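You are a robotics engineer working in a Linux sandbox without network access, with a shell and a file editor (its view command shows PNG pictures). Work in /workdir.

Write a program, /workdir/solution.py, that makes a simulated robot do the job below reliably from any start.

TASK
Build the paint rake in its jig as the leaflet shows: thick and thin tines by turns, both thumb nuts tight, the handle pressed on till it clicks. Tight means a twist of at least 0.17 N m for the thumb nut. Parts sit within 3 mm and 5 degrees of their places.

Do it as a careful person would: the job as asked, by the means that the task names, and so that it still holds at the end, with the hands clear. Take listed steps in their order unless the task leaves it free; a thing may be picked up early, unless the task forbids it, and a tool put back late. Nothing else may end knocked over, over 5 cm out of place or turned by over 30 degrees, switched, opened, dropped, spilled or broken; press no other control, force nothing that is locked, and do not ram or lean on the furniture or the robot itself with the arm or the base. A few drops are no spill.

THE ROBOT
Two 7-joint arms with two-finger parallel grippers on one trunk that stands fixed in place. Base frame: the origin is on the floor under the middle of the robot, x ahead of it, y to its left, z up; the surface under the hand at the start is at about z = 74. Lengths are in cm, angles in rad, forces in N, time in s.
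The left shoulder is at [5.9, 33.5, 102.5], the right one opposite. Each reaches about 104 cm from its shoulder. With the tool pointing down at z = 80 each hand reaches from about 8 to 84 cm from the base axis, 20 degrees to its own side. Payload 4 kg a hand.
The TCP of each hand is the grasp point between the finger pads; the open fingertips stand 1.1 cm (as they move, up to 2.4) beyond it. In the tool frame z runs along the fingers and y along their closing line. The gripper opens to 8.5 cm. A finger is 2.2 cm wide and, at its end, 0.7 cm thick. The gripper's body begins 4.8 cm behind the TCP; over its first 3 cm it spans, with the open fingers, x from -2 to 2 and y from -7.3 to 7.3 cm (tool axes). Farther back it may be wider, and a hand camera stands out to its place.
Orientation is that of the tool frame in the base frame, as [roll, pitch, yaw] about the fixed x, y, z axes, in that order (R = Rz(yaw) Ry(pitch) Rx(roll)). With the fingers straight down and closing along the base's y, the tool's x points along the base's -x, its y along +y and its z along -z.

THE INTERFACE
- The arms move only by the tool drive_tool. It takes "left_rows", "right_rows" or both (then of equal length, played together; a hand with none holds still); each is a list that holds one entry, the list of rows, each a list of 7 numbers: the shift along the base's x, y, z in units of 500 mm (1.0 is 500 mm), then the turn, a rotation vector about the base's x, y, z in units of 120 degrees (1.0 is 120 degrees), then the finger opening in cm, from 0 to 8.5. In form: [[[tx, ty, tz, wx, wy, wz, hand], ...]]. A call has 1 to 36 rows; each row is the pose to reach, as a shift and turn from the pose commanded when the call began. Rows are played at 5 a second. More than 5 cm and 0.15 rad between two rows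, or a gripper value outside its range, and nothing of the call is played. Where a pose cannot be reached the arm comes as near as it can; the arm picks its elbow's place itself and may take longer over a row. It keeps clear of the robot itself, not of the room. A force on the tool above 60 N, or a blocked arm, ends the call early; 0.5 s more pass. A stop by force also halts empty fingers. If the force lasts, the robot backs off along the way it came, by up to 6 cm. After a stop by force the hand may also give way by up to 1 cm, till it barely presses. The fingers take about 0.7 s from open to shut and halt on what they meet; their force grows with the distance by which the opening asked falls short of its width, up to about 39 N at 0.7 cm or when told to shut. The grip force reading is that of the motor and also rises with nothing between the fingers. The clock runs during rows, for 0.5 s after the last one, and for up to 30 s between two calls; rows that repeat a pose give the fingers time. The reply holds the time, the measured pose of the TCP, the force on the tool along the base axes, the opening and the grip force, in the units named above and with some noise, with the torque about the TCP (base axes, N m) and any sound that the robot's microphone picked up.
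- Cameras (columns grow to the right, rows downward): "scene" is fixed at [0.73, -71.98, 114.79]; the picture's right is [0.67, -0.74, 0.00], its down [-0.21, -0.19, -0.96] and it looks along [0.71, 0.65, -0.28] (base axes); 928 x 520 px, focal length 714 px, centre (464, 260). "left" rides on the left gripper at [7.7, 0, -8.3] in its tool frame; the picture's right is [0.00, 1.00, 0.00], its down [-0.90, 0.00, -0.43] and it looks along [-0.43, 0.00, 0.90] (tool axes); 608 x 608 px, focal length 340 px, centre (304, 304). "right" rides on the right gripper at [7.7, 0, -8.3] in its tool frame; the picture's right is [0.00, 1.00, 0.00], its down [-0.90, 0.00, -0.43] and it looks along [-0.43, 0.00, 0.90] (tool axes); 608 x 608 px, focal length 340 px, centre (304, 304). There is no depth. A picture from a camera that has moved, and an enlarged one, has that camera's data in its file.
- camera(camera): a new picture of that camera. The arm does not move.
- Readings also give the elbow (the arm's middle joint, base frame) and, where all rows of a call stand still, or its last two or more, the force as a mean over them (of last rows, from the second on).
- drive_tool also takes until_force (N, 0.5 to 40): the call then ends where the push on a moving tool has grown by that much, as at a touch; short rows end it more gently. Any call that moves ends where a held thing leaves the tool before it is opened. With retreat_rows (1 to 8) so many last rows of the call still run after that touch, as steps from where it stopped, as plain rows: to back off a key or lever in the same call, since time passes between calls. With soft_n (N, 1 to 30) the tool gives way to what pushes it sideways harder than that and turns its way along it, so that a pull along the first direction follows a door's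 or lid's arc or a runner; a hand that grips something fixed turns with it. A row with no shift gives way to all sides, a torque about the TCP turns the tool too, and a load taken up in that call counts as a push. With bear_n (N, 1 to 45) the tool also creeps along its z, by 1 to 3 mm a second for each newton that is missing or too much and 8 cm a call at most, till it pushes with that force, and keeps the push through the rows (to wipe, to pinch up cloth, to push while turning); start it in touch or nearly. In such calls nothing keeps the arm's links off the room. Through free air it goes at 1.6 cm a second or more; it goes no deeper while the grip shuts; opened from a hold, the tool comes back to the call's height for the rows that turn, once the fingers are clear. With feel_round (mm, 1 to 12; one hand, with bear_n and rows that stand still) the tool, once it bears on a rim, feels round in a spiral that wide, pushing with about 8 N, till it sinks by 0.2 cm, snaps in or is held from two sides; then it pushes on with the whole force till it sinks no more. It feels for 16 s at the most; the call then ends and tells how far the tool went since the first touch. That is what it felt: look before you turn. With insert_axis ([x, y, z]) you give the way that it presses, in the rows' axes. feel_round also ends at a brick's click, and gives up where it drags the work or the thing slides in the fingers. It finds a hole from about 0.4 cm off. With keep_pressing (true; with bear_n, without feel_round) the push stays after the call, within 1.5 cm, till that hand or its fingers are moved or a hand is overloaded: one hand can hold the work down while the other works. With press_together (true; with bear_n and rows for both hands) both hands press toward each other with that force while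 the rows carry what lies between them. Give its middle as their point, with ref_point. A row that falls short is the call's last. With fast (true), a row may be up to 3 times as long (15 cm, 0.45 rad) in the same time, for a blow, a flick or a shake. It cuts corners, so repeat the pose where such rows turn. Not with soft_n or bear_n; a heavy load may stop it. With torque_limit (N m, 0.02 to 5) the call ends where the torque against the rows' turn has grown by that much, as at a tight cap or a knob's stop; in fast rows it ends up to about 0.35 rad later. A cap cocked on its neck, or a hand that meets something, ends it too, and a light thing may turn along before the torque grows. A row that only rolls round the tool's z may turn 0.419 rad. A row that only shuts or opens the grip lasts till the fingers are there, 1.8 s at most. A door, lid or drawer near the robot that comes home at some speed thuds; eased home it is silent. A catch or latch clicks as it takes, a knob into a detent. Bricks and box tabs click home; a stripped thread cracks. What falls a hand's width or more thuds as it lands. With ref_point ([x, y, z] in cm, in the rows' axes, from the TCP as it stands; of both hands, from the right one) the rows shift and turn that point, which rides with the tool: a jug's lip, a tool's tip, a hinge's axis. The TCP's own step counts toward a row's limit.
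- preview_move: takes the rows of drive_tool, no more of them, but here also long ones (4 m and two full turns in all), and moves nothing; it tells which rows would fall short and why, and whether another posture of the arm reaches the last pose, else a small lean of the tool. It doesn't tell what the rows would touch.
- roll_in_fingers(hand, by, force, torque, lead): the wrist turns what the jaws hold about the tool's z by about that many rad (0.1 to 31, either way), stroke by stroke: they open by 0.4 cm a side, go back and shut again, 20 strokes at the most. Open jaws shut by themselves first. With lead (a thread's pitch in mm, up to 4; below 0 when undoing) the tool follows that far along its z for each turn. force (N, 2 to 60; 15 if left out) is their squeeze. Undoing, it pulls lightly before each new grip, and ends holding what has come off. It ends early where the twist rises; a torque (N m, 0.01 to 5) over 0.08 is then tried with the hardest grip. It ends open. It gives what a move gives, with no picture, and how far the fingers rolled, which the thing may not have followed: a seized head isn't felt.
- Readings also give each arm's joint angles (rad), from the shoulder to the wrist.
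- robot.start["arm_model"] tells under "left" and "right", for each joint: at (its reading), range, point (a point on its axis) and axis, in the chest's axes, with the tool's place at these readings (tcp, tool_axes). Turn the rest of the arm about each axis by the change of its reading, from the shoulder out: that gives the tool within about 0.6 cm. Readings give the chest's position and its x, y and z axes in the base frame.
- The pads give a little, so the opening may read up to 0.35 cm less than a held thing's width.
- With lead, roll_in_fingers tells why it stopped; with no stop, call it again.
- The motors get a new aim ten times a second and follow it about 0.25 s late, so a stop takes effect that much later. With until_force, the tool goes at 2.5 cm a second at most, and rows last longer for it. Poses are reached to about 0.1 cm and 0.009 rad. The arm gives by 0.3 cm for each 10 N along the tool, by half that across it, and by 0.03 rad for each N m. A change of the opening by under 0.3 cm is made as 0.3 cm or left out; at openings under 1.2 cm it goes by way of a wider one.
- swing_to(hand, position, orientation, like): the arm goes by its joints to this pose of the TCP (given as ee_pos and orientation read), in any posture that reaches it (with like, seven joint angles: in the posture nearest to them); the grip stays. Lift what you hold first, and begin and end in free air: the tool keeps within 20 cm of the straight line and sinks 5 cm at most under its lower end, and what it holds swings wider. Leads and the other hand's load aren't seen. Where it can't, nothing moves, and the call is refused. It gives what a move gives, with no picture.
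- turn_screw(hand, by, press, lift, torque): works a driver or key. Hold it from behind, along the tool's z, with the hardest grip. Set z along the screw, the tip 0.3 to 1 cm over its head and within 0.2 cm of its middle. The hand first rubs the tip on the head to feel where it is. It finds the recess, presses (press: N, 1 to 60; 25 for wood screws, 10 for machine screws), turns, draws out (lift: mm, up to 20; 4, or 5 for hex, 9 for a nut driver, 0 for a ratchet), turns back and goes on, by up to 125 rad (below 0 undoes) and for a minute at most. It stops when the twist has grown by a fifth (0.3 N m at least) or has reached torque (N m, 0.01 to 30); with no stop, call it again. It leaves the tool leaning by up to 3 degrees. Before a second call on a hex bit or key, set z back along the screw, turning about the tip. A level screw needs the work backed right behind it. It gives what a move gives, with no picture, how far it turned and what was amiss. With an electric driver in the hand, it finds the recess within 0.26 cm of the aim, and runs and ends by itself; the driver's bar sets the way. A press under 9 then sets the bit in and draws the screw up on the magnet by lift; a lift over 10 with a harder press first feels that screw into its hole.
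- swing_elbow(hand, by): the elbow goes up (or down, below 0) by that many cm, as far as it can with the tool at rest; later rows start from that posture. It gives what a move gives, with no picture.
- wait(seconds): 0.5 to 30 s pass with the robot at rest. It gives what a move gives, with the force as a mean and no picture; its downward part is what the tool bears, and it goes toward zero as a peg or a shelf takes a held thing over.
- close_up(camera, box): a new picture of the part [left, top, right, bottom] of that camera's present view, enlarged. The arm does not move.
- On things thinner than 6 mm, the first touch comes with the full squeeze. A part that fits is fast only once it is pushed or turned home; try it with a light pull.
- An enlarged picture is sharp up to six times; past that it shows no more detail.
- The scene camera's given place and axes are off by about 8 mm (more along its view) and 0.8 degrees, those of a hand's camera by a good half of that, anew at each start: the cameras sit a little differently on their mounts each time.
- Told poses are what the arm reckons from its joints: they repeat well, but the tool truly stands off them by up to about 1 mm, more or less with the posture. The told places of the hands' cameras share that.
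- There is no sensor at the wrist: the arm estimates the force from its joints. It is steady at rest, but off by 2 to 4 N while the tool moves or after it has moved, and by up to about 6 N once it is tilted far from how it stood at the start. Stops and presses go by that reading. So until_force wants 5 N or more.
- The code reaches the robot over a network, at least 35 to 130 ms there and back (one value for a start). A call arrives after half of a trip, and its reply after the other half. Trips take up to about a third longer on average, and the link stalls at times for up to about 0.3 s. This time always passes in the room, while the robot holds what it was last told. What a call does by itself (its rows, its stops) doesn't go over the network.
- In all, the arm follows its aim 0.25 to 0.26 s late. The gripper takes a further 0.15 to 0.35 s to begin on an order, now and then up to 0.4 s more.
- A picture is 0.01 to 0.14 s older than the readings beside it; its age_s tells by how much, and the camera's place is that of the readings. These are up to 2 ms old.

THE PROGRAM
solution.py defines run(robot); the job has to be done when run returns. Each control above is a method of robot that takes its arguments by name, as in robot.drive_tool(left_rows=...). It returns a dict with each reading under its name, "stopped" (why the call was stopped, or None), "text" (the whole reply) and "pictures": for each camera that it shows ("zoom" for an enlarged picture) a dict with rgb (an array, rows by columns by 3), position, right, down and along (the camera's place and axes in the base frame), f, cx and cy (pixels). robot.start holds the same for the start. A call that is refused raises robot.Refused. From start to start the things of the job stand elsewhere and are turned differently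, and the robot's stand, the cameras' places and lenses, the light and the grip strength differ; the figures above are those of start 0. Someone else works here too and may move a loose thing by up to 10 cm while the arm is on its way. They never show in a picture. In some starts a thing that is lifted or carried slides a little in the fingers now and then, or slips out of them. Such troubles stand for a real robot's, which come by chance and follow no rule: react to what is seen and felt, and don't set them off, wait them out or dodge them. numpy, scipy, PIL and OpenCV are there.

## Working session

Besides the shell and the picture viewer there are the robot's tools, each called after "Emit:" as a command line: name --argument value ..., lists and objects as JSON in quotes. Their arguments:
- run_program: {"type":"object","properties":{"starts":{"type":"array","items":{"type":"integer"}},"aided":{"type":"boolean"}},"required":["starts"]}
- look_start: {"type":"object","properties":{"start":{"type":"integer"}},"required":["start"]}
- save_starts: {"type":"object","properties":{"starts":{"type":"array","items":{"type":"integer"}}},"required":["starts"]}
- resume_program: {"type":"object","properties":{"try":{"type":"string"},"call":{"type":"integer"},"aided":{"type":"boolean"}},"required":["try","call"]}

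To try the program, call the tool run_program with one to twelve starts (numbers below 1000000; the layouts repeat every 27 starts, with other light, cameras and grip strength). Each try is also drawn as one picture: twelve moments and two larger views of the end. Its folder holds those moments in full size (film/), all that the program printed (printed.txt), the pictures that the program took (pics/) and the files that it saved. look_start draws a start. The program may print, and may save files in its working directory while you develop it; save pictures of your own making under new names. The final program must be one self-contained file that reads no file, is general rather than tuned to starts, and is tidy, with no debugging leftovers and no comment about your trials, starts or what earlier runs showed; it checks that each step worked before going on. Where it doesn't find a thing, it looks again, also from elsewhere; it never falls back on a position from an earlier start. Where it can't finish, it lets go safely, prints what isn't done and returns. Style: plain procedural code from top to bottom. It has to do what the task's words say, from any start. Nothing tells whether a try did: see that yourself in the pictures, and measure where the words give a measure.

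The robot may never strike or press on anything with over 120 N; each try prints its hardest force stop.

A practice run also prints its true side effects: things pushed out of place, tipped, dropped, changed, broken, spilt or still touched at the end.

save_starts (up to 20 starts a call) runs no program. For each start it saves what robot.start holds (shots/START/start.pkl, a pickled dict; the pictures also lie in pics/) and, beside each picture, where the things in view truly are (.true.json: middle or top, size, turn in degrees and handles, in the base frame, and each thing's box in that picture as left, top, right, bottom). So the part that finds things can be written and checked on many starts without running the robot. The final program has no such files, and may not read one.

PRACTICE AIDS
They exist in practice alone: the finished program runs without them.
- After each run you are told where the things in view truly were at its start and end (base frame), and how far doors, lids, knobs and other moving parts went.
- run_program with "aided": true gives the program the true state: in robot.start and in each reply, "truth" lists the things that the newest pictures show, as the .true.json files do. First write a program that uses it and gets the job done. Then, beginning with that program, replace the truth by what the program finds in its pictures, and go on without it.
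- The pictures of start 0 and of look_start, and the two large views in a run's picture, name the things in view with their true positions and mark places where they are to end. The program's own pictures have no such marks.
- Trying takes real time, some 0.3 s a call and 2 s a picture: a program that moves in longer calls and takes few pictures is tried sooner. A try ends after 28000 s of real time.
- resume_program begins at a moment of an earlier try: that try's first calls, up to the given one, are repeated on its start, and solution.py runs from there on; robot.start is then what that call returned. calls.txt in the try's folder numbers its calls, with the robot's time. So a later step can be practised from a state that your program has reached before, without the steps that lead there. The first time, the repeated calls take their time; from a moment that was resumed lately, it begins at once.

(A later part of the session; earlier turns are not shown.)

```bash
cd /workdir && cat src/30_clear.py src/35_survey.py
```

```text
# ---------------------------------------------------------------- moving clear of things

CAMERA_AND_WRIST = np.array([((3.8, -2.5, -13.0), (11.0, 2.5, -7.3)), ((-5.5, -5.5, -31.0), (5.5, 5.5, -15.0))])


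def all_of(kind):
    return [thing for thing in things if thing["kind"] == kind]


def others_than(*some):
    """The things on the table, without the given ones and without what the hands hold."""
    some += tuple(thing for thing, _, _ in held.values())
    return [thing for thing in things if not any(thing is one for one in some)]


def is_loose(thing):
    return any(thing is other for other in others_than(*mounted.values()))


def hand_body(p, r, gap):
    """A gripper with its camera and wrist, as a thing of its own."""
    gap = round(gap, 1)
    if gap not in SHAPES:
        SHAPES[gap] = joined(*[block(*box) for box in np.vstack([gripper_boxes(gap), CAMERA_AND_WRIST])])
    return part(gap, p, r)


def skin(thing):
    """Some points on a thing's surface, with all its corners."""
    shape = SHAPES[thing["kind"]]
    if "skin" not in shape:
        corners = [low + CORNERS * (high - low) for low, high, is_round in shape["solids"] if not is_round]
        shape["skin"] = np.vstack([shape["edges"][::len(shape["edges"]) // 250 + 1, :3]] + corners)
    return place_of(thing, shape["skin"])


def distance_to(thing, points):
    """The least distance from the points to the thing, below zero where one is inside."""
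    points, least = own(thing, points), np.inf
    for low, high, is_round in SHAPES[thing["kind"]]["solids"]:
        out = abs(points - (low + high) / 2)
        if is_round:
            out[:, :2] = np.column_stack([np.hypot(out[:, 0], out[:, 1]), np.zeros(len(out))])
        out -= (high - low) / 2
        least = min(least, (np.linalg.norm(np.maximum(out, 0), axis=1) + np.minimum(out.max(axis=1), 0)).min())
    return least


def clearance(body, obstacles, enough=1.0, floor=True):
    """How far a body keeps from the obstacles and, with floor, from the table and the wall, up to enough."""
    points = skin(body)
    least = min(enough, points[:, 2].min() - table["z"], table["left"] - points[:, 1].max()) if floor else enough
    for thing in obstacles:
        theirs = skin(thing)
        if least > 0 and (points.min(axis=0) < theirs.max(axis=0) + enough).all() and (
                theirs.min(axis=0) < points.max(axis=0) + enough).all():
            least = min(least, distance_to(thing, points), distance_to(body, theirs))
    return least


def bodies_at(hand, p, r, gap=None):
    """The gripper and what it holds, as they would be at a pose."""
    bodies = [hand_body(p, r, opening(hand) if gap is None else gap)]
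    if hand in held:
        thing, grip_p, grip_r = held[hand]
        bodies.append(part(thing["kind"], p + r @ grip_p, r @ grip_r))
    return bodies


def room_at(hand, p, r, gap=None, enough=1.0):
    obstacles = others_than() + bodies_at(OTHER[hand], *tool(OTHER[hand]))
    return min(clearance(body, obstacles, enough) for body in bodies_at(hand, p, r, gap))


def raise_elbow(hand):
    """Keep the elbow up, where it is clear of the walls."""
    p, r = tool(hand)
    along = unit(p - WRIST_LENGTH * r[:, 2] - shoulder[hand])
    out = np.array(now[hand + "_elbow"]) - shoulder[hand]
    out -= along * (out @ along)
    sunk = np.linalg.norm(out) * np.hypot(*along[:2]) - out[2]
    if sunk > 5:
        call("swing_elbow", hand=hand, by=float(sunk - 1))


def travel(hand, p, r, gap=None, margin=1.5):
    """Go to a pose by the lowest way that keeps clear of everything."""
    p0, r0 = tool(hand)
    wanted = min(room_at(hand, p0, r0, gap, margin), room_at(hand, p, r, gap, margin)) - 0.05
    least_bend = min(wrist_bend(hand, p0, r0), wrist_bend(hand, p, r), 0.1) - 0.1
    ways = [[(p, r)]]
    for rise in (0, 2, 5, 9, 14):
        height = max(p0[2], p[2]) + rise
        for back in (0, 8, 16):
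            ways.append([(at_height(q, height) - back * unit(flat(q - shoulder[hand])) * (q[0] > 55), s)
                         for q, s in ((p0, r0), (p, r))] + [(p, r)])
    for way in ways:
        poses = [pose for a, b in zip([(p0, r0)] + way, way) for pose in path_between(hand, *a, *b, 1.5)]
        if all(ARM_FOLD - 4 < stretch(hand, *pose) < ARM_REACH + 1 and wrist_bend(hand, *pose) > least_bend
               and room_at(hand, *pose, gap, margin) >= wanted for pose in poses):
            break
    else:
        raise Mishap("no free way for the %s hand" % hand)
    for q, s in way:
        if np.linalg.norm(q - tool(hand)[0]) > 8:
            raise_elbow(hand)
        if not go(hand, q, s, gap):
            raise Mishap("the %s hand was stopped on its way" % hand)


# ---------------------------------------------------------------- looking round

NEEDED = {"clamp": 1, "spine": 1, "handle": 1, "nut": 2, "thick": 4, "thin": 3}
EASY_JOINTS = [-0.3, 0.3, -0.1, 1.7, 0.0, 1.2, 1.8]
ROOM_BEYOND_RACK = 32   # the hands keep within this of the tine rack's middle, as a wall runs along that side
last_seen = []          # parts that have gone missing, as they last were


def is_wound_up(hand):
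    return (np.abs(now[hand + "_joint angles"])[[0, 2, 4]] > (1.4, 1.4, 1.6)).any()


def unwind(hand, p, r):
    """Where the shoulder or the wrist has wound itself up, swing to a pose in the easy posture."""
    if is_wound_up(hand):
        try:
            call("swing_to", hand=hand, position=p.tolist(), like=EASY_JOINTS,
                 orientation=Rotation.from_matrix(r).as_euler("xyz").tolist())
        except Mishap as mishap:
            print("The %s arm keeps its posture: %s" % (hand, mishap))


def park(hand):
    """Take a hand up and out of the way."""
    place, axes = np.array([42, 40 * SIDE[hand], 102]), pointing(-SIDE[hand] * np.pi / 2)
    p, r = tool(hand)
    if np.linalg.norm(p - place) < 1:
        return
    if p[2] < 96 or np.linalg.norm(p - tool(OTHER[hand])[0]) < 15:
        p = p - 5 * r[:, 2]
        go(hand, p)
        back = 8 if stretch(hand, p, r) > ARM_REACH - 8 else 0
        go(hand, at_height(p - back * unit(flat(p - shoulder[hand])), max(p[2], 99)))
    unwind(hand, place, axes)
    go(hand, place, axes, None if hand in held else 8.5)
    if np.linalg.norm(tool(hand)[0] - place) > 10:
        raise Mishap("the %s hand was stopped on its way" % hand)
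    unwind(hand, place, axes)


def park_both():
    for hand in sorted(HANDS, key=lambda hand: hand in held):
        park(hand)


def view_from(hand, target, distance, yaw, z=-UP, radius=None):
    """A picture from about that distance, cut to a radius round the target, as a list that is empty without room."""
    for farther in (0, 5, 10):
        p, r = viewpoint(hand, target, distance + farther, yaw, z, 0.15)
        if reachable(hand, p, r) and room_at(hand, p, r, enough=4) >= 4:
            travel(hand, p, r, margin=3.5)
            return [enlarged(hand, target, radius) if radius else picture(hand)]
    return []


def tour(hand, shift):
    """Pictures of this hand's half of the table from many sides; y and bearings are those of the right hand."""
    stops = [(62, -30, 36, 140, 0, 0), (52, -14, 30, 90, 0, 0), (58, -4, 38, 60, 60, 20), (68, -26, 38, 0, 0, 22),
             (56, -22, 28, -60, 0, 0), (58, -16, 32, -110, 30, 20), (60, -34, 34, -30, -70, 24),
             (48, -12, 30, 20, 170, 14), (64, -22, 34, 110, -30, 24)]
    mirror = -SIDE[hand]
    views = []
    for x, y, distance, yaw, toward, lean in stops:
        yaw, toward, lean = np.radians([yaw * mirror, toward * mirror, lean])
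        views += view_from(hand, np.array([x - shift, y * mirror, table["z"]]), distance, yaw, leaning(toward, lean))
    park(hand)
    return views


def is_set_up():
    return len(table_tint) == len(HANDS)


def near_edge(views):
    """How far ahead the table's colour begins."""
    grid = level_grid(np.array([30, 0, table["z"]]), 20, 1.0)
    colours = top_view(views, grid, [])
    bare = colours.any(axis=2) & (np.hypot(colours[..., 0], colours[..., 1]) < 0.12) & (colours[..., 2] > -0.6)
    return grid[0, np.argmax(bare.mean(axis=0) > 0.6), 0]


def set_up_cameras():
    """Find how the cameras sit, and the table's colour, height and edge; gives the pictures taken for that."""
    told_mount.clear()
    park_both()
    views, marks = [], []
    for hand in ("right", "left"):
        own_views = tour(hand, 0)
        tie_to_tool(hand, own_views)
        for shift in (4, 8, None):
            points = calibrate(hand, own_views, np.array([57, 18 * SIDE[hand], table["z"] + 0.3]))
            if points is not None:
                break
            if shift is None:
                raise Trouble("the %s camera finds too few landmarks" % hand)
            own_views += tour(hand, shift)
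        grid = level_grid(np.array([55, 15 * SIDE[hand], table["z"]]), 35, 0.8)
        table_tint[hand] = np.median(np.vstack([tint(sample(view, project(view, grid)))[in_sight(view, grid)]
                                                for view in own_views]), axis=0)
        views += own_views
        marks += list(points[:, 2])
    table["z"] = np.median([z for z in marks if abs(z - table["z"]) < 0.5])
    table["front"] = near_edge(views)
    return views


def move_jig_to(found):
    """Note a new pose of the jig; what is mounted in it goes along."""
    jig = all_of("jig")[0]
    r = frame(found["r"][:, 0] * np.sign(found["r"][:, 0] @ jig["r"][:, 0]), found["r"][:, 2])
    for thing in mounted.values():
        thing.update(p=found["p"] + r @ own(jig, thing["p"]), r=r @ jig["r"].T @ thing["r"])
    jig.update(p=found["p"], r=r)


def look_closer(kind, target, radius):
    """Search a small place in enlarged pictures from several sides; gives the part, if there, as a list."""
    hand = "left" if target[1] > 0 else "right"
    outward = bearing(target - shoulder[hand])
    radius += FOOTPRINTS[kind][-1][0] / 2
    park(OTHER[hand])
    views = [view for side, lean in ((0, 0), (1.6, 0.4), (0, 0.4), (-1.6, 0.4), (3.1, 0.3))
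             for view in view_from(hand, target, 24, outward + 0.6 * np.sin(side), leaning(outward + side, lean), radius)]
    park(hand)
    found = search(kind, views, target, radius, others_than()) if len(views) > 1 else []
    log('  closer',kind,target,radius,len(views),[(t['p'].round(1),round(t['score'],2)) for t in found]); dump_views(views,'close') #D
    return [thing for thing in found[:1] if fits_well(thing, 0.1)]


def missing(kind):
    return NEEDED[kind] - len(all_of(kind))


def search_area(kind):
    """The middle and radius of where a kind may be: all that the hands reach, or for tines, round rack and jig."""
    stands = [stand["p"] for stand in all_of("rack") + all_of("jig")]
    return (np.mean(stands, axis=0), 42) if kind in BORE and len(stands) == 2 else (np.array([62, -3, 0]), 55)


def take_stock(views):
    """Find the jig, the stands and all loose parts in the views; look closer where one seems to be or last was."""
    last_seen.extend(thing for thing in things if thing["kind"] in NEEDED and is_loose(thing))
    things[:] = others_than(*last_seen) + [thing for thing, _, _ in held.values()]
    if not all_of("leaflet"):
        things.extend(find_leaflet(views))
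    for kind in STANDS:
        for found in search(kind, views, *search_area(kind), others_than(*all_of(kind)))[:1]:
            if not fits_well(found):
                continue
            if not all_of(kind):
                things.append(found)
            elif kind == "jig":
                move_jig_to(found)
            else:
                all_of(kind)[0].update(found)
    for rack in all_of("rack"):
        table["left"] = min(table["left"], rack["p"][1] + ROOM_BEYOND_RACK)
    dump_views(views) #D
    doubts = []
    for kind in filter(missing, NEEDED):
        found = search(kind, views, *search_area(kind), others_than(), missing(kind))
        doubts += [(thing, middle_of(thing), 3) for thing in found[:missing(kind) + 2]]
        things.extend(thing for thing in found if thing["score"] > SURE_FIT)
    last_seen[:] = [thing for thing in last_seen if missing(thing["kind"]) and not is_known(thing, things)]
    doubts += [(thing, at_height(middle_of(thing), table["z"] + 2), 12) for thing in last_seen[::-1][:4]]
    looked_at = []
    for thing, place, radius in doubts:
        if missing(thing["kind"]) and not is_known(thing, things + looked_at):
            things.extend(look_closer(thing["kind"], place, radius))
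            looked_at.append(thing)
    for t in things: log('  stock',t['kind'],t['p'],t['r'][:,2],'yaw%.0f'%np.degrees(bearing(t['r'][:,0])),'s%.2f'%t['score']) #D


def look_round(shift):
    park_both()
    take_stock(tour("right", shift) + tour("left", shift))
```

```bash
cd /workdir && cat src/40_pick.py src/50_seat.py
```

```text
# ---------------------------------------------------------------- picking up and putting down

# Where a kind is gripped for mounting (points of its own frame, the best first), its width there,
# and how far the fingertips should reach past that point.
GRIPS = {
    "spine": ([(u, 0, 0.7) for u in (0, 2, -2, 4, -4, 6, -6)], 2.6, 0.5),
    "clamp": ([(u, 0, 0.5) for u in (0, 2, -2, 4, -4, 6, -6)], 2.6, 0.32),
    "nut": ([(0, 0, 0.6)], 2.45, 0.35),
    "thick": ([(0, 0, 0.5)], 1.2, 0.3),
    "thin": ([(0, 0, 0.5)], 1.2, 0.3),
    "handle": ([(0, 0, 5.8)], 2.7, 1.0),
}
# The same for a part that lies on its side.
SIDE_GRIPS = {
    "spine": ([(u, 0, 0.7) for u in (4, -4, 6, -6, 2, -2)], 1.4, 0.8),
    "clamp": ([(u, 0, 0.5) for u in (4, -4, 6, -6, 2, -2)], 1.0, 0.8),
    "nut": ([(0, 0, 0.6)], 2.45, 0.5),
    "thick": ([(0, 0, -1.5), (0, 0, -2.2)], 0.72, 0.35),
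    "thin": ([(0, 0, -1.5), (0, 0, -2.2)], 0.41, 0.3),
    "handle": ([(0, 0, 1.1)], 2.8, 1.0),
}
HELD_FIRM = (0.08, 0.1, 0.05, 0.02, 0.03, 0.02)
HELD_LOOSE = (0.7, 0.2, 0.7, 0.1, 0.3, 0.1)


def slant_of(thing, r):
    """The angle by which a tool with these axes is off from straight above the thing's top."""
    return angle_between(-r[:, 2], thing["r"][:, 2])


def ready_to_mount(thing, r):
    return slant_of(thing, r) < (0.07 if thing["kind"] == "nut" else 0.35)


def offered_face(giver):
    """The side by which the other hand is to take the held thing: its top, or first a flank of an upturned bar."""
    thing, _, grip_r = held[giver]
    return np.array([0.0, 1.0, 0.0]) if thing["kind"] in BARS and grip_r[2, 2] > 0.8 else UP


def ways_in(hand, thing, awkward):
    """Directions from which the fingers may come at a thing."""
    if OTHER[hand] in held:
        return [-thing["r"] @ offered_face(OTHER[hand])]
    faces = np.vstack([thing["r"].T, -thing["r"].T])[[1, 2, 4, 5] if thing["kind"] in BARS else [2, 5]]
    outward = bearing(thing["p"] - shoulder[hand])
    leans, sides = ((0.3, 0.6, 0.85, 1.1), np.arange(8) * np.pi / 4) if awkward else ((0.15, 0.3, 0.45), (0, 0.7, -0.7, 1.6, -1.6))
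    return [way for way in faces if way[2] < -0.7] + [-UP] + [leaning(outward + side, lean) for lean in leans for side in sides]


def grip_spots(thing, r, awkward):
    """Where a tool with these axes may grip a thing, as (cost, the place of the fingertips, width)."""
    kind, across = thing["kind"], abs(r[:, 1] @ thing["r"])
    from_side = across[2] > across[1] if kind in BARS else slant_of(thing, r) > 0.9
    points, width, past = (SIDE_GRIPS if from_side else GRIPS)[kind]
    spots_on = [(point, width) for point in points]
    if awkward and kind in BARS:
        spots_on += [((u, *points[0][1:]), width) for u in (8, -8, 11, -11)]
    elif awkward and from_side and kind != "nut":
        spots_on += [((0, 0, z), 2.7) for z in (5.0, 6.8)] if kind == "handle" else [((0, 0, 0.5), 1.2), ((0, 0, -3.2), width)]
    askew = np.arccos(min(across.max(), 1)) if kind in BARS else 0
    return [(6 * askew + 0.2 * rank + 4 * short + abs(aside), place_of(thing, point) + r @ (aside, 0, past - short),
             width + 2.4 * np.sin(askew))
            for rank, (point, width) in enumerate(spots_on) for aside in ((0, 0.6, -0.6) if awkward else [0])
            for short in (0, 0.1, 0.2, 0.4, 0.7) if short < past - 0.05]


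def grip_choices(hand, thing, awkward):
    """Ways to grip a thing where it is, as (cost, place, axes, width), the cheapest first."""
    axis = thing["r"][:, 0 if thing["kind"] in BARS else 2]
    choices = []
    for z in ways_in(hand, thing, awkward):
        end_on = abs(z @ axis) > 0.99
        for x in [thing["r"] @ heading(k * np.pi / 8) for k in range(16)] if end_on else (axis, -axis):
            r = frame(x, z)
            roll = twist(hand, middle_of(thing), r)
            cost = 3 * angle_between(z, -UP) + 3 * (not ready_to_mount(thing, r)) + 0.3 * x[1] * SIDE[hand] + 0.15 * roll ** 2
            for more, tips, width in grip_spots(thing, r, awkward) if abs(roll) < TWIST_LIMIT - 0.1 else []:
                p = tips - fingertips(width) * z
                if all(ARM_FOLD < stretch(hand, q, r) < ARM_REACH for q in (p, p - 7 * z)):
                    choices.append((cost + more, p, r, width))
    return sorted(choices, key=lambda choice: choice[0])


def best_grip(hand, thing, obstacles, awkward=False):
    """The cheapest grip with room for the fingers, as (cost, place, axes, width, opening), or None."""
    obstacles = [other for other in obstacles if np.linalg.norm(other["p"] - thing["p"]) < 65]
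    best = None
    for cost, p, r, width in grip_choices(hand, thing, awkward)[:3000 if awkward else 600]:
        if best and cost > best[0]:
            break
        if clearance(hand_body(p, r, width), obstacles) < 0.08 or not reachable(hand, p, r):
            continue
        for spare in (1.6, 0.9, 0.5):
            room = clearance(hand_body(p - 0.4 * r[:, 2], r, width + spare), obstacles, 0.5)
            worth = cost + 6 * (0.5 - room) + 0.5 / spare
            if room > 0.1 and (not best or worth < best[0]):
                best = worth, p, r, width, width + spare
    return best


def look_again(thing, views, reach=1.0, slack=FREE):
    """Refit a thing that should be where it was; tells whether it is."""
    found = fit(thing, views, reach, slack, others=others_than(thing))
    note('look',thing,found) #D
    if fits_well(found):
        thing.update(found)
    return fits_well(found)


def is_other_tine(thing, views):
    """Whether a tine has the colour of the other kind of tine rather than its own."""
    if thing["kind"] not in BORE:
        return False
    shares = {kind: colour_share(dict(thing, kind=kind), views, others_than(thing)) for kind in BORE}
    return max(shares.values()) > shares[thing["kind"]] + 0.4


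def take_hold(hand, thing):
    p, r = tool(hand)
    held[hand] = thing, (thing["p"] - p) @ r, r.T @ thing["r"]


def check_hold(hand):
    """Measure how the held thing sits in the fingers; gives the picture.

    One picture tells distance poorly, so the last measure counts strongly unless the thing has slid."""
    thing = held[hand][0]
    view = enlarged(hand, skin(thing), 0.8)
    bare = dict(view, moving=view["moving"][:1])
    p, r = tool(hand)
    firm = fit(thing, [bare], 0.3, HELD_FIRM, r)
    slid = fit(thing, [bare], 1.2, HELD_LOOSE, r)
    note('hold',thing,firm,tool(hand)[1],[bare]) #D
    if not fits_well(firm, 0.1) and not fits_well(slid, 0.1):
        view = enlarged(hand, skin(thing), 4)
        bare, pads = dict(view, moving=view["moving"][:1]), p + 1.7 * r[:, 2]
        for pivot in [turn(angle * r[:, 1]) for angle in (0, 0.3, -0.3, 0.6, -0.6, 0.9, -0.9)]:
            guess = part(thing["kind"], pads + pivot @ (thing["p"] - pads), pivot @ thing["r"])
            slid = max(slid, fit(guess, [bare], 1.2, HELD_LOOSE, r), key=lambda one: one["score"])
    moved = np.linalg.norm(firm["p"] - thing["p"]) > 0.15 or slid["score"] > firm["score"] + 0.04
    if moved: note('hold',thing,slid,tool(hand)[1],[bare]) #D
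    found = slid if moved and slid["score"] > firm["score"] - 0.04 else firm
    if not fits_well(found):
        raise Mishap("the %s is not seen in the fingers" % thing["kind"])
    thing.update(found)
    take_hold(hand, thing)
    return dict(view, moving=bare["moving"] + [dict(thing)])


def come_in(hand, p, r, beside):
    """Move the open fingers the last stretch to a pose, feeling for anything in their way."""
    for _ in range(3):
        if not drive(hand, p - tool(hand)[0], step=0.4, until_force=10)["stopped"]:
            return settle(hand, p, r, [(0, 0, 2)], 0.06, 2)
        if np.linalg.norm(p - tool(hand)[0]) < 0.35:
            return
        drive(hand, -0.5 * r[:, 2])
    drive(hand, -3 * r[:, 2])
    raise Mishap("the fingers met something beside the %s" % beside)


def grasp(hand, thing):
    """Come up to a thing, which the other hand may be holding, and shut the fingers on it."""
    def plan():
        obstacles = others_than(thing) + [hand_body(*tool(OTHER[hand]), opening(OTHER[hand]))]
        return best_grip(hand, thing, obstacles) or best_grip(hand, thing, obstacles, awkward=True)

    views = []
    for back in (7.0, 3.0):
        grip = plan()
        if grip is None:
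            raise Mishap("no room to grip the %s" % thing["kind"])
        _, p, r, width, gap = grip
        travel(hand, p - back * r[:, 2], r, gap)
        views.append(enlarged(hand, skin(thing), 1.5))
        if not look_again(thing, views, 0.8, (0.5, 0.5, 0.15, 0.05, 0.05, 0.1)) or is_other_tine(thing, views):
            raise Mishap("the %s is not where it was" % thing["kind"])
        if OTHER[hand] in held:
            take_hold(OTHER[hand], thing)
    log('  grasp',hand,thing['kind'],'colour',[round(colour_share(dict(thing,kind=k),views,others_than(thing)),2) for k in ([thing['kind']]+[k for k in BORE if k!=thing['kind']]*(thing['kind'] in BORE))],'cost %.1f'%grip[0],'z',r[:,2],'tips',own(thing,p+fingertips(width)*r[:,2]),'gap',round(gap,1)) #D
    _, p, r, width, gap = plan() or grip
    travel(hand, p - 3 * r[:, 2], r, gap)
    settle(hand, p - 2 * r[:, 2], r, [(0, 0, 2)], 0.06, 3)
    come_in(hand, p, r, thing["kind"])
    if abs(set_fingers(hand, 0) - width) > min(0.7, width / 2):
        set_fingers(hand, gap)
        drive(hand, -3 * r[:, 2])
        raise Mishap("the fingers missed the %s" % thing["kind"])
    take_hold(hand, thing)


def way_out(hand):
    """The level draw after which the held thing lifts clear of whatever is over it."""
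    p, r = tool(hand)

    def trouble(draw):
        points = [p + 0.4 * UP + k * draw for k in np.linspace(0.2, 1, 5)] + [p + draw + h * UP for h in range(1, 11)]
        return sum(0.4 - room_at(hand, q, r, enough=0.4) for q in points) + 0.02 * np.linalg.norm(draw)

    if trouble(np.zeros(3)) < 0.3:
        return np.zeros(3)
    return min((length * heading(k * np.pi / 6) for length in (0, 1.5, 3, 5, 7) for k in range(12)), key=trouble)


def pick(hand, thing):
    """Grasp a thing and lift it; one that does not stand upright may first have to come out from under something."""
    grasp(hand, thing)
    upright = thing["r"][2, 2] > 0.95 and (thing["kind"] in BORE or tool(hand)[1][2, 2] < -0.95)
    draw = np.zeros(3) if upright else way_out(hand)
    if draw.any():
        log('  draw',draw) #D
        drive(hand, 0.4 * UP)
        drive(hand, draw, step=0.5, until_force=10)
    drive(hand, UP * (5.0 if thing["kind"] in BORE else 3.0))
    check_hold(hand)


def let_go(hand, spare=1.2, back=3.0):
    held.pop(hand, None)
    set_fingers(hand, min(opening(hand) + spare, 8.5))
    drive(hand, -back * tool(hand)[1][:, 2])


def free_spots(hand):
    """Where the held thing may lie till it is gripped anew, as (cost, spot, what it lies on): near and well inside."""
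    thing = held[hand][0]
    places = [(np.array([table["front"] + ahead, y, table["z"]]), [])
              for ahead, y in product(range(13, 50, 3), range(-30, 28, 3))]
    if thing["kind"] == "nut":
        places += [(place_of(board, (u, v, 0.9)), [board])
                   for board, u, v in product(all_of("board"), range(-6, 7, 3), range(-4, 5, 4))]
    takers = (hand, "right") if thing["kind"] == "nut" else HANDS
    return [(0.01 * np.linalg.norm(spot - middle_of(thing)) + 0.04 * max(table["front"] + 22 - spot[0], 0), spot, under)
            for spot, under in places
            if all(stretch(taker, spot + 10 * UP, pointing(0)) < ARM_REACH - 1 for taker in takers)
            and all(distance_to(other, spot[None]) > 4 for other in others_than(*under))]


def put_down(hand):
    """Set the held thing on a free spot, as near to a steady rest as the gripper allows."""
    thing, grip_p, grip_r = held[hand]
    lying = thing["kind"] in (*BORE, "handle") and slant_of(thing, tool(hand)[1]) > 0.35

    def righting(top):
        return swing(top, unit(flat(top)) if lying else UP * np.sign(top[2]) if thing["kind"] == "nut" else UP)

    turns = []
    for yaw, share in product(np.arange(0, 2 * np.pi, np.pi / 6), (1, 0.85, 0.7, 0.55, 0.4, 0)):
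        needed = righting(pointing(yaw) @ grip_r[:, 2])
        r = turn(share * needed) @ pointing(yaw)
        gripper, load = bodies_at(hand, -r @ grip_p, r, opening(hand) + 1)
        height = max(0.2 - skin(gripper)[:, 2].min(), -skin(load)[:, 2].min())
        fall = height + skin(load)[:, 2].min()
        turns.append(((1 - share) * np.linalg.norm(needed) + 2 * fall + 0.03 * wrap(yaw) ** 2, height, r))
    choices = product(sorted(turns, key=lambda choice: choice[0])[:24], free_spots(hand))
    for (_, height, r), (_, spot, under) in sorted(choices, key=lambda pair: 3 * pair[0][0] + pair[1][0]):
        p = spot + height * UP - r @ grip_p
        if reachable(hand, p, r) and reachable(hand, p + 4 * UP, r) and all(
                clearance(body, others_than(*under), 3, floor=False) >= 3 for body in bodies_at(hand, p, r)):
            break
    else:
        raise Mishap("no free spot for %s" % NAMES[thing["kind"]])
    log('  put down',thing['kind'],'from',thing['p'],'at',spot,'z',r[:,2]) #D
    travel(hand, p + 4 * UP, r)
    drive(hand, -4.1 * UP, step=0.3, until_force=6)
    let_go(hand, 1.0, 4.0)
    thing["r"] = turn(righting(thing["r"][:, 2])) @ thing["r"]
    thing["p"] = thing["p"] + UP * (spot[2] - skin(thing)[:, 2].min())


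def meeting_poses(giver):
    """Poses that hold the thing out toward the other hand, the handiest first."""
    _, grip_p, grip_r = held[giver]
    face = grip_r @ offered_face(giver)
    apart = unit(UP + face)
    poses = []
    for ahead, height, aside, roll in product((44, 50, 56), (85, 90, 96, 103), (0, 0.35, -0.35, 0.7, -0.7), range(16)):
        r = frame(UP, heading(aside - SIDE[giver] * np.pi / 2)) @ turn(UP * roll * np.pi / 8) @ frame([1, 1, 0], apart).T
        p = np.array([ahead, 0, height]) - r @ grip_p
        downward = r @ (UP - face) @ [0.2, 0, -1]
        if r[2, 2] < 0.1 and reachable(giver, p, r):
            cramped = 3 * max(0.45 - wrist_bend(giver, p, r), 0) + 0.15 * twist(giver, p, r) ** 2
            poses.append((0.05 * height + abs(aside) - 3 * downward + cramped, p, r))
    return [pose[1:] for pose in sorted(poses, key=lambda pose: pose[0])]


def hand_over(giver):
    """Pass the held thing to the other hand; tells whether there is a way to."""
    taker = OTHER[giver]
    park(taker)
    for p, r in meeting_poses(giver)[:200]:
        gripper, load = bodies_at(giver, p, r)
        if room_at(giver, p, r, enough=3) >= 3:
            grip = best_grip(taker, load, others_than() + [gripper])
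            if grip and clearance(hand_body(*grip[1:3], grip[4]), others_than(), 3) >= 3:
                break
    else:
        return False
    travel(giver, p, r)
    check_hold(giver)
    grasp(taker, held[giver][0])
    let_go(giver, 1.5, 7.0)
    park(giver)
    check_hold(taker)
    return True


# ---------------------------------------------------------------- setting a part into its place

# For each kind: what it goes onto, at which height of that, and how far over its seat it first meets it.
SEATS = {"spine": ("jig", POCKET_FLOOR, 0.8), "thick": ("spine", 1.4, 4.0), "thin": ("spine", 1.4, 4.0),
         "clamp": ("spine", 2.4, 2.1), "nut": ("spine", 3.4, 1.1), "handle": ("clamp", 1.0, 1.4)}
LEADS = {"spine": [(-11, 0, 0), (11, 0, 0)], "clamp": [(x, 0, 0) for x in STUDS], "nut": [(0, 0, 0)],
         "thick": [(0, 0, -4)], "thin": [(0, 0, -4)], "handle": [(0, 0, 0)]}
HOVER = 0.5


def seat_of(kind, along):
    """A part of that kind as it would sit in its place."""
    base = all_of(SEATS[kind][0])[0]
    return part(kind, place_of(base, (along, 0, SEATS[kind][1])), base["r"])


def fallen_into_place(kind, along):
    """The loose part that has slipped onto its stud or pin, or None."""
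    seat = seat_of(kind, along)
    for thing in filter(is_loose, all_of(kind)):
        if (abs(middle_of(thing) - middle_of(seat)) < (0.4, 0.4, 1.0)).all() and abs(thing["r"][2, 2]) > 0.97:
            return thing
    return None


def tool_for(hand, seat, like):
    """The pose, with axes like the given ones, that has the held thing in the seat."""
    _, grip_p, grip_r = held[hand]
    x = like @ grip_r[:, 0]
    if seat["kind"] in BARS:
        x = seat["r"][:, 0] * np.sign(x @ seat["r"][:, 0])
    r = frame(x, seat["r"][:, 2]) @ grip_r.T
    return seat["p"] - r @ grip_p, r


def seating_axes(hand, seat):
    """The tool's axes that suit the seat best."""
    across = bearing(seat["r"][:, 0])
    choices = []
    for yaw in across + np.arange(0, 2 * np.pi, np.pi / 4 if seat["kind"] in ("nut", "handle") else np.pi):
        p, r = tool_for(hand, seat, pointing(yaw))
        high = p + UP * (SEATS[seat["kind"]][2] + 2)
        room = clearance(hand_body(high, r, opening(hand) + 1), others_than())
        if reachable(hand, high, r) and room > 0.5:
            choices.append((abs(twist(hand, p, r)) + 0.01 * r[0, 0], len(choices), r))
    return min(choices)[2] if choices else None


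def line_up(hand, along):
    """Hold the part just over its place; gives the tool's pose with the part seated."""
    kind = held[hand][0]["kind"]
    base, lift = all_of(SEATS[kind][0])[0], SEATS[kind][2] + HOVER
    seat = seat_of(kind, along)
    r = seating_axes(hand, seat)
    if r is None:
        raise Mishap("the place of the %s is out of reach" % kind)
    p, r = tool_for(hand, seat, r)
    shown = place_of(seat, LEADS[kind]) + UP * SEATS[kind][2]
    offsets = [(-4, 3, -8), (1, -3, -2)] if kind in BARS else [(-7, 0, -3), (0, 5, -2), (0, -5, -2)]
    views = []
    for q in [p + UP * lift + r @ offset for offset in offsets]:
        if len(views) < 2 - (kind in BORE) and reachable(hand, q, r) and room_at(hand, q, r) > 0.8:
            travel(hand, q, r)
            views.append(enlarged(hand, shown, 3))
            see_base(base, views)
    for _ in range(3):
        p, r = tool_for(hand, seat_of(kind, along), r)
        travel(hand, p + UP * lift, r)
        settle(hand, p + UP * lift, r, held[hand][1] + LEADS[kind] @ held[hand][2].T, 0.1, 2)
        before = own(seat_of(kind, along), place_of(held[hand][0], LEADS[kind]))
        view = check_hold(hand)
        if kind in BORE:
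            see_base(base, views + [view])
        if abs(own(seat_of(kind, along), place_of(held[hand][0], LEADS[kind])) - before).max() < 0.2:
            break
    p, r = tool_for(hand, seat_of(kind, along), r)
    miss = settle(hand, p + UP * lift, r, held[hand][1] + LEADS[kind] @ held[hand][2].T, 0.03)
    log('settled',round(miss,3)) #D
    return p, r


def see_base(base, views):
    if not look_again(base, views, 0.6, (0.4, 0.4, 0.1, 0.01, 0.01, 0.03)):
        raise Mishap("the %s is not where it was" % base["kind"])


def short_of(hand, p):
    return tool(hand)[0][2] - p[2]


def lower_in(hand, along, aim, enough):
    """Lower the held part toward aim cm over its seat, again and again till it gets lower than enough."""
    kind = held[hand][0]["kind"]
    for attempt in range(4):
        p, r = line_up(hand, along)
        drive(hand, -UP * (short_of(hand, p) - aim), step=0.2, until_force=8)
        log('short',round(short_of(hand,p),2),(tool(hand)[0]-p)@r,force(hand)) #D
        if short_of(hand, p) < enough:
            return
        drive(hand, UP * (SEATS[kind][2] + HOVER + 0.3 - short_of(hand, p)))
    raise Mishap("the %s does not go into its place" % kind)


def is_seated(thing, along, views, within=0.25):
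    """Whether the views show the part level in its place. It cannot be too low, though it may seem a little so."""
    seat = seat_of(thing["kind"], along)
    seen = look_again(thing, views, 0.8, (0.3, 0.3, 0.5, 0.03, 0.03, 0.03))
    off = thing["p"] - seat["p"]
    return (seen and abs(off[:2]).max() < within and -0.6 < off[2] < within
            and angle_between(thing["r"][:, 2], seat["r"][:, 2]) < 0.06)


def sits_right(hand, thing, along):
    """Look, from where the hand is and from beside that, whether a part sits in its place."""
    thing.update(seat_of(thing["kind"], along))
    p, r = tool(hand)
    views = [enlarged(hand, skin(thing), 1.0)]
    for offset in ((-6, 0, -1), (0, 5, -1), (0, -5, -1)):
        if len(views) < 2 and reachable(hand, p + r @ offset, r) and room_at(hand, p + r @ offset, r) > 0.8:
            travel(hand, p + r @ offset, r)
            views.append(enlarged(hand, skin(thing), 1.0))
    return is_seated(thing, along, views)
```

```bash
cd /workdir && cat src/55_fasten.py src/60_jig.py src/70_job.py; cat dev/build.sh dev/devtools.py
```

```text
# ---------------------------------------------------------------- the thumb nuts and the handle

PITCH = 0.1
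FREE_TURNS = 4.5            # a nut has not met the clamp bar yet after these
SNUG, TIGHT = 0.26, 0.38    # N m, well over the twist asked for, as the wrist reads it roughly
NUT_GAP = 3.8


def see_nut(hand, nut, views=()):
    views = [*views, enlarged(hand, skin(nut), 1.5)]
    if not look_again(nut, views, 0.6, (0.15, 0.15, 0.4, 0.01, 0.01, 0.01)):
        for place in [place for place, thing in mounted.items() if thing is nut]:
            del mounted[place]
        raise Mishap("a nut is not seen on its stud")


def nut_grip(nut):
    return nut["p"] + UP * (0.35 + fingertips(2.45))


def come_to_nut(hand, nut):
    """Bring the open fingers round a nut that is on its stud."""
    r = pointing(bearing(nut["p"] - shoulder[hand]))
    travel(hand, nut_grip(nut) + r @ (-5, 0, -6), r, NUT_GAP + 0.5)
    views = [enlarged(hand, skin(nut), 1.5)]
    travel(hand, nut_grip(nut) + 3 * UP, r)
    see_nut(hand, nut, views)
    settle(hand, nut_grip(nut) + 2 * UP, r, [(0, 0, 2)], 0.06, 3)
    come_in(hand, nut_grip(nut), r, "nut")


def roll_nut(hand, nut, turns, torque=SNUG):
    """Screw the nut between the fingers down by so many turns; tells whether the twist rose to the torque first."""
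    goal = nut["turns"] + turns
    for _ in range(6):
        reply = call("roll_in_fingers", hand=hand, by=2 * np.pi * min(goal - nut["turns"], 2), force=15,
                     torque=torque, lead=10 * PITCH)
        asked[hand] = opening(hand)
        rolled = abs(reply["fingers rolled"]) / (2 * np.pi)
        nut.update(p=nut["p"] - UP * PITCH * rolled, turns=nut["turns"] + rolled)
        see_nut(hand, nut)
        settle(hand, nut_grip(nut), frame(tool(hand)[1][:, 0], -UP), [(0, 0, 2)], 0.05, 4)
        if "torque asked for" in (reply["stopped"] or ""):
            return True
        if goal - nut["turns"] < 0.05:
            break
    return False


def put_nut_on(along):
    """Set a nut on its stud and screw it most of the way down."""
    bring_jig_near()
    nut = mounted.get(("nut", along)) or fallen_into_place("nut", along)
    if nut and nut.get("turns", 0) > FREE_TURNS - 0.05:
        return
    if nut:
        hand, seat = "right", seat_of("nut", along)
        nut.update(p=middle_of(nut) - UP * MIDDLE["nut"], r=seat["r"])
        park("left")
        come_to_nut(hand, nut)
        nut["turns"] = np.clip(FREE_TURNS + 1 - (nut["p"] - seat["p"])[2] / PITCH, 0, FREE_TURNS - 0.1)
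    else:
        hand = fetch("nut", along)
        lower_in(hand, along, 0.5, 0.95)
        nut = held.pop(hand)[0]
        nut["turns"] = 0
    mounted["nut", along] = nut
    roll_nut(hand, nut, FREE_TURNS - nut["turns"])
    drive(hand, 4 * UP)


def tighten_nuts():
    """Screw the nuts down by turns, so that neither tips the clamp bar, till both are tight."""
    for along in STUDS:
        put_nut_on(along)
    park("left")
    snug, tight = set(), set()
    for along in STUDS * 10:
        nut = mounted["nut", along]
        come_to_nut("right", nut)
        if roll_nut("right", nut, 0.75):
            snug.add(along)
            if len(snug) == 2:
                roll_nut("right", nut, 0.18, TIGHT)
                tight.add(along)
        log('tighten',along,snug,tight,round(nut['turns'],2),'height',round(nut['p'][2]-seat_of('nut',along)['p'][2],2)) #D
        drive("right", 4 * UP)
        if along in tight and not sits_right("right", nut, along):
            raise Mishap("a nut is not down on the clamp bar")
        if len(tight) == 2:
            return
    raise Mishap("the nuts do not come tight")


def press_handle_on():
    """Press the handle onto its pin till it clicks."""
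    if ("handle", 0) in mounted:
        return
    bring_jig_near()
    handle = fallen_into_place("handle", 0)
    if handle:
        hand = "left"
        park("right")
        grasp(hand, handle)
    else:
        hand = fetch("handle", 0)
        handle = held[hand][0]
        lower_in(hand, 0, 0.1, 0.6)
    held.pop(hand)
    clicked = any("heard" in drive(hand, -1.5 * UP, step=0.1, until_force=push)["text"] for push in (24, 32, 40))
    if clicked:
        handle.update(seat_of("handle", 0))
        mounted["handle", 0] = handle
    let_go(hand, 1.5, 5.0)
    if not clicked:
        raise Mishap("the handle does not click")


# ---------------------------------------------------------------- sliding the jig

LOW = 0.25      # the height of fingertips that push the jig by the edge of its plate


def within_reach(jig, margin=0.0):
    """Whether the left hand reaches all holes and the pin, and the right one has room to turn both nuts."""
    work = [("left", u, 16) for u in HOLES["thick"]] + [("left", 0, 20)] + [("right", u, 16) for u in STUDS]
    if any(stretch(hand, place_of(jig, (u, 0, z)), pointing(0)) > ARM_REACH - margin for hand, u, z in work):
        return False
    return all(clearance(hand_body(place_of(jig, (u, 0, 12)), pointing(yaw), NUT_GAP), all_of("leaflet"), 5) > 2 + margin
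               for u in STUDS for yaw in np.arange(-1.5, 1.6, 0.5))


def slid_by(thing, shift):
    return dict(thing, p=thing["p"] + shift)


def push_pose(jig, before, shift):
    """A hand, pose and opening with which both fingertips push the jig, already slid by before, by shift."""
    way, length = unit(shift), np.linalg.norm(shift)
    rake = list(mounted.values())
    rest = others_than(jig, *rake)
    jig, rake = slid_by(jig, before), [slid_by(thing, before) for thing in rake]
    steps = [way * s for s in np.linspace(0, length, int(length / 2) + 2)]
    least = min(1.0, clearance(jig, rest, floor=False) - 0.05)
    if any(clearance(slid_by(jig, step), rest, floor=False) < least for step in steps):
        return None
    if abs(way @ jig["r"][:, 1]) > 0.5:
        faces = [(-3.96, LOW, 8.5)]
    else:
        faces = [(-12.72, 3.8, 2.6)] + ([] if rake else [(9.27, 3.8, 2.6)]) + [(-13.48, LOW, 5.5)]
    hands = sorted(HANDS, key=lambda hand: np.linalg.norm(jig["p"] - shoulder[hand]))
    for on_post, on_plate in zip((0.18, 0.3, 0.1, 0, -0.1, -0.2, -0.35), (0.03, -0.08, 0.1, 0.15, -0.2, 0.2, -0.35)):
        for (distance, height, gap), hand, facing in product(faces, hands, (1, -1)):
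            lean = on_plate if height == LOW else on_post
            r = frame(facing * way, leaning(bearing(way), lean))
            tips = jig["p"] + way * (distance - 1.1 - 0.6) + UP * (height + 1.1 * abs(np.sin(lean)))
            p = tips - fingertips(gap) * r[:, 2]
            gripper = hand_body(p, r, gap)
            if (all(reachable(hand, q, r) for q in (p + 6 * UP, p + shift + 6 * UP))
                    and clearance(gripper, [jig], floor=False) > 0.25 and clearance(gripper, rake, floor=False) >= 1
                    and all(clearance(slid_by(gripper, step), rest, floor=False) > 0.7 for step in steps)):
                return hand, p, r, gap
    return None


def next_push(jig, will_do):
    """The first of at most two pushes, along the jig and across it, that bring it to a place that will do."""
    ticks = np.arange(-22.0, 23.0)
    for u, v in sorted(product(ticks, ticks), key=lambda uv: np.abs(uv).sum() + 3 * np.count_nonzero(uv)):
        legs = [leg for leg in (u * flat(jig["r"][:, 0]), v * flat(jig["r"][:, 1])) if leg.any()]
        if legs and will_do(slid_by(jig, sum(legs))):
            for first, *second in (legs, legs[::-1]):
                pose = push_pose(jig, np.zeros(3), first)
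                if pose and all(push_pose(jig, first, leg) for leg in second):
                    return first, pose
    raise Mishap("no free way to slide the jig")


def see_jig(hand):
    jig = all_of("jig")[0]
    outward = bearing(jig["p"] - shoulder[hand])
    views = [view for yaw in (-0.8, 0.8) for view in view_from(hand, jig["p"] + 3 * UP, 26, outward + yaw)]
    found = fit(jig, views, 2.0, ON_TABLE, others=others_than(jig))
    found = fit(found, views, 0.5, ON_TABLE, others=others_than(jig))
    note('jig',jig,found) #D
    if not fits_well(found):
        raise Mishap("the jig is not where it was")
    move_jig_to(found)


def push_along(hand, p, shift):
    """Push slowly from p on by shift, keeping the fingertips at their height; gives how far they went."""
    way, length = unit(shift), np.linalg.norm(shift)
    stops = 0
    for k in range(int(length) + 8):
        off = tool(hand)[0] - p
        if length - off @ way < 0.25 or stops == 3:
            break
        ahead = way * min(length - off @ way + 0.1, 0.6 if k < 6 else 2)
        level = UP * np.clip(0.03 * force(hand)[2] - off[2], -0.3, 0.3)
        stops += bool(drive(hand, ahead + level, step=0.2, until_force=40)["stopped"])
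    return (tool(hand)[0] - p) @ way


def slide_jig(done, will_do):
    """Push the jig over the table till it is at a place that counts as done; will_do is the stricter aim."""
    jig = all_of("jig")[0]
    for _ in range(6):
        if done(jig):
            return
        hand = next_push(jig, will_do)[1][0]
        park(OTHER[hand])
        see_jig(hand)
        shift, (hand, p, r, gap) = next_push(jig, will_do)
        log('push',hand,shift,p,r[:,2],gap) #D
        park(OTHER[hand])
        travel(hand, p + 5 * UP, r, gap)
        settle(hand, p + 4 * UP, r, within=0.1, tries=2)
        come_in(hand, p, r, "jig")
        move_jig_to(slid_by(jig, unit(shift) * max(push_along(hand, p, shift + 0.6 * unit(shift)) - 0.6, 0)))
        drive(hand, -1.8 * unit(shift))
        drive(hand, 6 * UP)
        see_jig(hand)
    if not done(jig):
        raise Mishap("the jig does not slide to where it should")


def bring_jig_near():
    if held and not within_reach(all_of("jig")[0]):
        put_down(*held)
    slide_jig(within_reach, lambda jig: within_reach(jig, 1.0))


def put_jig_back():
    home = all_of("jig")[0]["home"]
    slide_jig(lambda jig: np.linalg.norm(jig["p"] - home) < 2.5, lambda jig: np.linalg.norm(jig["p"] - home) < 1.2)


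# ---------------------------------------------------------------- the job

NAMES = {"spine": "the spine", "thick": "a thick tine", "thin": "a thin tine", "clamp": "the clamp bar",
         "nut": "a thumb nut", "handle": "the handle"}
ATTEMPTS = 8


def easiest(kind):
    """The loose part of that kind that is best taken next, and the hand for it. One on the rake comes first."""
    usual = "left" if kind in BORE else "right"
    choices = []
    for thing in filter(is_loose, all_of(kind)):
        in_the_way = clearance(thing, mounted.values(), floor=False) < 1
        for awkward in (False, True):
            grips = [(best_grip(hand, thing, others_than(thing), awkward), hand) for hand in HANDS]
            choices += [(grip[0] + 3 * (hand != usual) + 10 * awkward - 20 * in_the_way, hand, thing) for grip, hand in grips if grip]
            if any(grip for grip, _ in grips):
                break
    if not choices:
        raise Mishap("%s is not found where a hand can grip it" % NAMES[kind])
    return min(choices, key=lambda choice: choice[0])[1:]


def fetch(kind, along):
    """Get a part into a hand so that it can be mounted; gives that hand."""
    for _ in range(6):
        if not held:
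            hand, thing = easiest(kind)
            park(OTHER[hand])
            pick(hand, thing)
        (hand, (thing, _, _)), = held.items()
        if is_wound_up(hand):
            park(hand)
        r = tool(hand)[1]
        if ready_to_mount(thing, r) and seating_axes(hand, seat_of(kind, along)) is not None:
            return hand
        if kind == "nut" or slant_of(thing, r) < 0.9 or not hand_over(hand):
            put_down(hand)
    raise Mishap("%s cannot be gripped the right way" % NAMES[kind])


def lay_in(kind, along):
    """Put the spine, a tine or the clamp bar in its place."""
    bring_jig_near()
    hand = fetch(kind, along)
    thing = held[hand][0]
    lower_in(hand, along, -0.1, 0.8 if kind in BORE else 0.25)
    let_go(hand, 1.0, 4.0)
    if not sits_right(hand, thing, along):
        raise Mishap("%s does not sit right" % NAMES[kind])
    mounted[kind, along] = thing


def survey():
    if not is_set_up():
        take_stock(set_up_cameras())
    if not all_of("jig"):
        raise Mishap("the jig is not found")
    all_of("jig")[0]["home"] = all_of("jig")[0]["p"].copy()


def secure_handle():
    """Lay the handle on the table if it lies so near the board's edge that a jolt would send it rolling."""
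    bring_jig_near()
    for board, handle in product(all_of("board"), all_of("handle")):
        inside = (SHAPES["board"]["solids"][0][1] - abs(own(board, middle_of(handle))))[:2].min()
        if not held and 0 < inside < 2.5 and abs(handle["r"][2, 2]) < 0.1:
            pick(*easiest("handle"))
    if held:
        put_down(*held)


def inspect_rake():
    """Look whether the clamp bar, the nuts and the handle, which cover the rest, still sit as they should."""
    jig = all_of("jig")[0]
    hand = min(HANDS, key=lambda hand: np.linalg.norm(jig["p"] - shoulder[hand]))
    park(OTHER[hand])
    outward = bearing(jig["p"] - shoulder[hand])
    views = [view for side in (-1.2, 0, 1.2)
             for view in view_from(hand, jig["p"] + 9 * UP, 27, outward + side / 2, leaning(outward + side, 0.4), 15)]
    for (kind, along), thing in mounted.items():
        if kind in ("clamp", "nut", "handle") and not is_seated(thing, along, views, 0.4):
            raise Mishap("%s is not seen in its place" % NAMES[kind])


def keep_trying(step, *arguments):
    """Do a step; after a mishap, look at everything anew and begin it again."""
    for attempt in range(ATTEMPTS):
        try:
            if attempt and is_set_up():
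                look_round(3 * (attempt % 3))
                if held and attempt % 2 == 0:
                    put_down(*held)
            return step(*arguments)
        except Mishap as mishap:
            reason = str(mishap)
            log('MISHAP t%.0f'%now['t'],reason); print('t%.0f'%now['t'],arguments,reason); give_up_early() #D
    raise Trouble(reason)


def leave_safely():
    """Set down what a hand holds and take both hands away from the work."""
    for _ in range(3):
        try:
            park_both()
            if held:
                put_down(*held)
            return park_both()
        except Mishap as mishap:
            print("While clearing the hands: %s." % mishap)


def run(the_robot):
    global robot
    robot = the_robot
    take_readings(robot.start)
    for hand in HANDS:
        asked[hand] = 8.5
        shoulder[hand] = np.array([5.9, 33.5 * SIDE[hand], 102.5])
    steps = [("find the parts", survey), ("keep the handle from rolling off", secure_handle), ("lay the spine in the jig", lay_in, "spine", 0)]
    steps += [("put in a %s tine" % kind, lay_in, kind, along) for kind in HOLES for along in HOLES[kind]]
    steps += [("lay the clamp bar on", lay_in, "clamp", 0)]
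    steps += [("screw a thumb nut on", put_nut_on, along) for along in STUDS]
    steps += [("tighten the thumb nuts", tighten_nuts), ("press the handle on", press_handle_on),
              ("slide the jig back to its place", put_jig_back), ("look the rake over", inspect_rake)]
    try:
        while steps:
            log('=====',steps[0][0],steps[0][2:]) #D
            keep_trying(*steps[0][1:])
            steps.pop(0)
        print("The rake is built.")
    except Trouble as trouble:
        print("Stopped: %s. Not done: %s." % (trouble, "; ".join(step[0] for step in steps)))
    leave_safely()
#!/bin/bash
# build.sh [run.py]: dev build ; build.sh final: strips #D lines
cd /workdir
if [ "$1" = final ]; then cat src/*.py | grep -v '#D$' > solution.py; else cat src/*.py dev/devtools.py $1 > solution.py; fi
python3 -m py_compile solution.py


import pickle,time
np.set_printoptions(precision=2,suppress=True,linewidth=200)
NOTES=[];LOGF=open('log.txt','w')
def log(*a): print(*a,file=LOGF,flush=True)
ELB=open('elbow.txt','w')
def swivel(h):
    p,r=tool(h); n=unit(p-31*r[:,2]-shoulder[h]); e=np.array(now[h+'_elbow'])-shoulder[h]; up=UP-n*n[2]
    return np.degrees(np.arctan2(SIDE[h]*np.cross(e,up)@n,e@up))
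def trace(control,arguments,reply):
    h='left' if 'left_rows' in arguments or arguments.get('hand')=='left' else 'right'
    print(control[:5],'%.0f'%now['t'],h,tool(h)[0].round(0),'z',tool(h)[1][:,2].round(1),'elbow',np.round(now[h+'_elbow']),'sw %.0f'%swivel(h),'tw %.2f'%twist(h,*tool(h)),np.array(now[h+'_joint angles']).round(1),file=ELB,flush=True)
    extra=[l for l in reply['text'].split('\n') if not l.startswith(('left_','right_','chest','t:')) and 'joints allow' not in l and 'so far' not in l]
    h='left' if 'left_rows' in arguments or arguments.get('hand')=='left' else 'right'
    opts={k:v for k,v in arguments.items() if not k.endswith('rows')}
    if extra or opts or reply['stopped']: log('  call',control,opts,'t',now['t'],h,tool(h)[0],'F',force(h),'op',opening(h),(reply['stopped'] or '')[:60],extra)
def note(tag,old,new,axes=np.eye(3),views=None):
    log('t%.0f'%now['t'],tag,old['kind'],'p',new['p'],'d',(new['p']-old['p'])@axes,'rot',np.degrees(turn_between(old['r'],new['r'])@axes),'s%.2f n%d'%(new['score'],new.get('count',0)),'#%d'%len(NOTES))
    if views is None:
        import sys
        views=sys._getframe(1).f_locals['views']
    NOTES.append(1)
    pickle.dump(dict(tag=tag,old=dict(old),new=dict(new),views=[{k:({} if k=='blurred' else v) for k,v in w.items() if k!='tint'} for w in views],things=[dict(t) for t in others_than(old)]),open('n%03d.pkl'%(len(NOTES)-1),'wb'))
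def begin(bot):
    global robot
    robot=bot
    if 'right' not in bot.start.get('pictures',{}): bot.start['pictures']={h:{'f':340.} for h in HANDS}
    now.update({k:v for k,v in bot.start.items() if k!='pictures'})
    for h in HANDS:
        asked[h]=8.5 if opening(h)>8.3 else (0 if now[h+'_finger_force']>10 else opening(h))
        shoulder[h]=np.array([5.9,33.5*SIDE[h],102.5])
STOCK=[];MISH=[]
def dump_views(views,name='stock'):
    pickle.dump(dict(views=[{k:({} if k=='blurred' else v) for k,v in w.items() if k!='tint'} for w in views],things=things,mounted=mounted,held=held,table=table,table_tint=table_tint),open(name+'%d.pkl'%len(STOCK),'wb')); STOCK.append(1)
def give_up_early():
    MISH.append(1); save_state('state%d.pkl'%len(MISH))
    if len(MISH)>=MAX_MISHAPS: raise Trouble('dev stop')
MAX_MISHAPS=5
def save_state(name):
    pickle.dump(dict(things=things,mounted=mounted,held=held,mount=mount,told_mount=told_mount,table=table,table_tint=table_tint,asked=asked),open(name,'wb'))
def load_state(name):
    S=pickle.load(open(name,'rb'))
    things.extend(S['things']);held.update(S['held']);mounted.update(S.get('mounted',{}));mount.update(S['mount']);told_mount.update(S['told_mount']);table.update(S['table']);table_tint.update(S['table_tint']);asked.update(S['asked'])

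class Saboteur:
    """Lets a held thing go after a set carrying distance (dev only)."""
    def __init__(s,bot): s.bot=bot; s.left=None; s.next=lambda kind:None; s.cur=None; s.truth={}
    def __getattr__(s,n): return getattr(s.bot,n)
    def camera(s,**kw):
        rep=s.bot.camera(**kw)
        T=rep.get('truth')
        if T:
            T=T['things'] if isinstance(T,dict) and 'things' in T else T
            if isinstance(T,dict): T=sum([v['things'] if isinstance(v,dict) else v for v in T.values()],[])
            for t in T: s.truth[t['name'],tuple(np.round(t.get('centre',[0,0,0]),0))]=t
        return rep
    def drive_tool(s,**kw):
        if len(held)==1:
            (hand,(thing,_,_)),=held.items()
            if thing is not s.cur: s.cur=thing; s.left=s.next(thing['kind'])
            if s.left is not None and list(kw)==[hand+'_rows']:
                rows=np.array(kw[hand+'_rows'][0]); d=np.cumsum(np.linalg.norm(np.diff(np.vstack([np.zeros(3),rows[:,:3]*50]),axis=0),axis=1))
                if d[-1]>s.left:
                    k=int(np.argmax(d>s.left)); rows=rows[:k+3]; rows[max(k-1,0):,6]=opening(hand)+1.2
                    s.bot.drive_tool(**{hand+'_rows':[rows.tolist()]})
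                    rep=s.bot.drive_tool(**{hand+'_rows':[[[0,0,0,0,0,0,rows[-1,6]]]]})
                    log('SABOTAGE',thing['kind'],np.array(rep[hand+'_ee_pos'])); print('drop',thing['kind'],np.array(rep[hand+'_ee_pos']).round(0))
                    asked[hand]=rows[-1,6]; s.left=None; s.cur=None
                    return dict(rep,stopped='the held thing left the tool')
                s.left-=d[-1]
        return s.bot.drive_tool(**kw)
real_run=run
```

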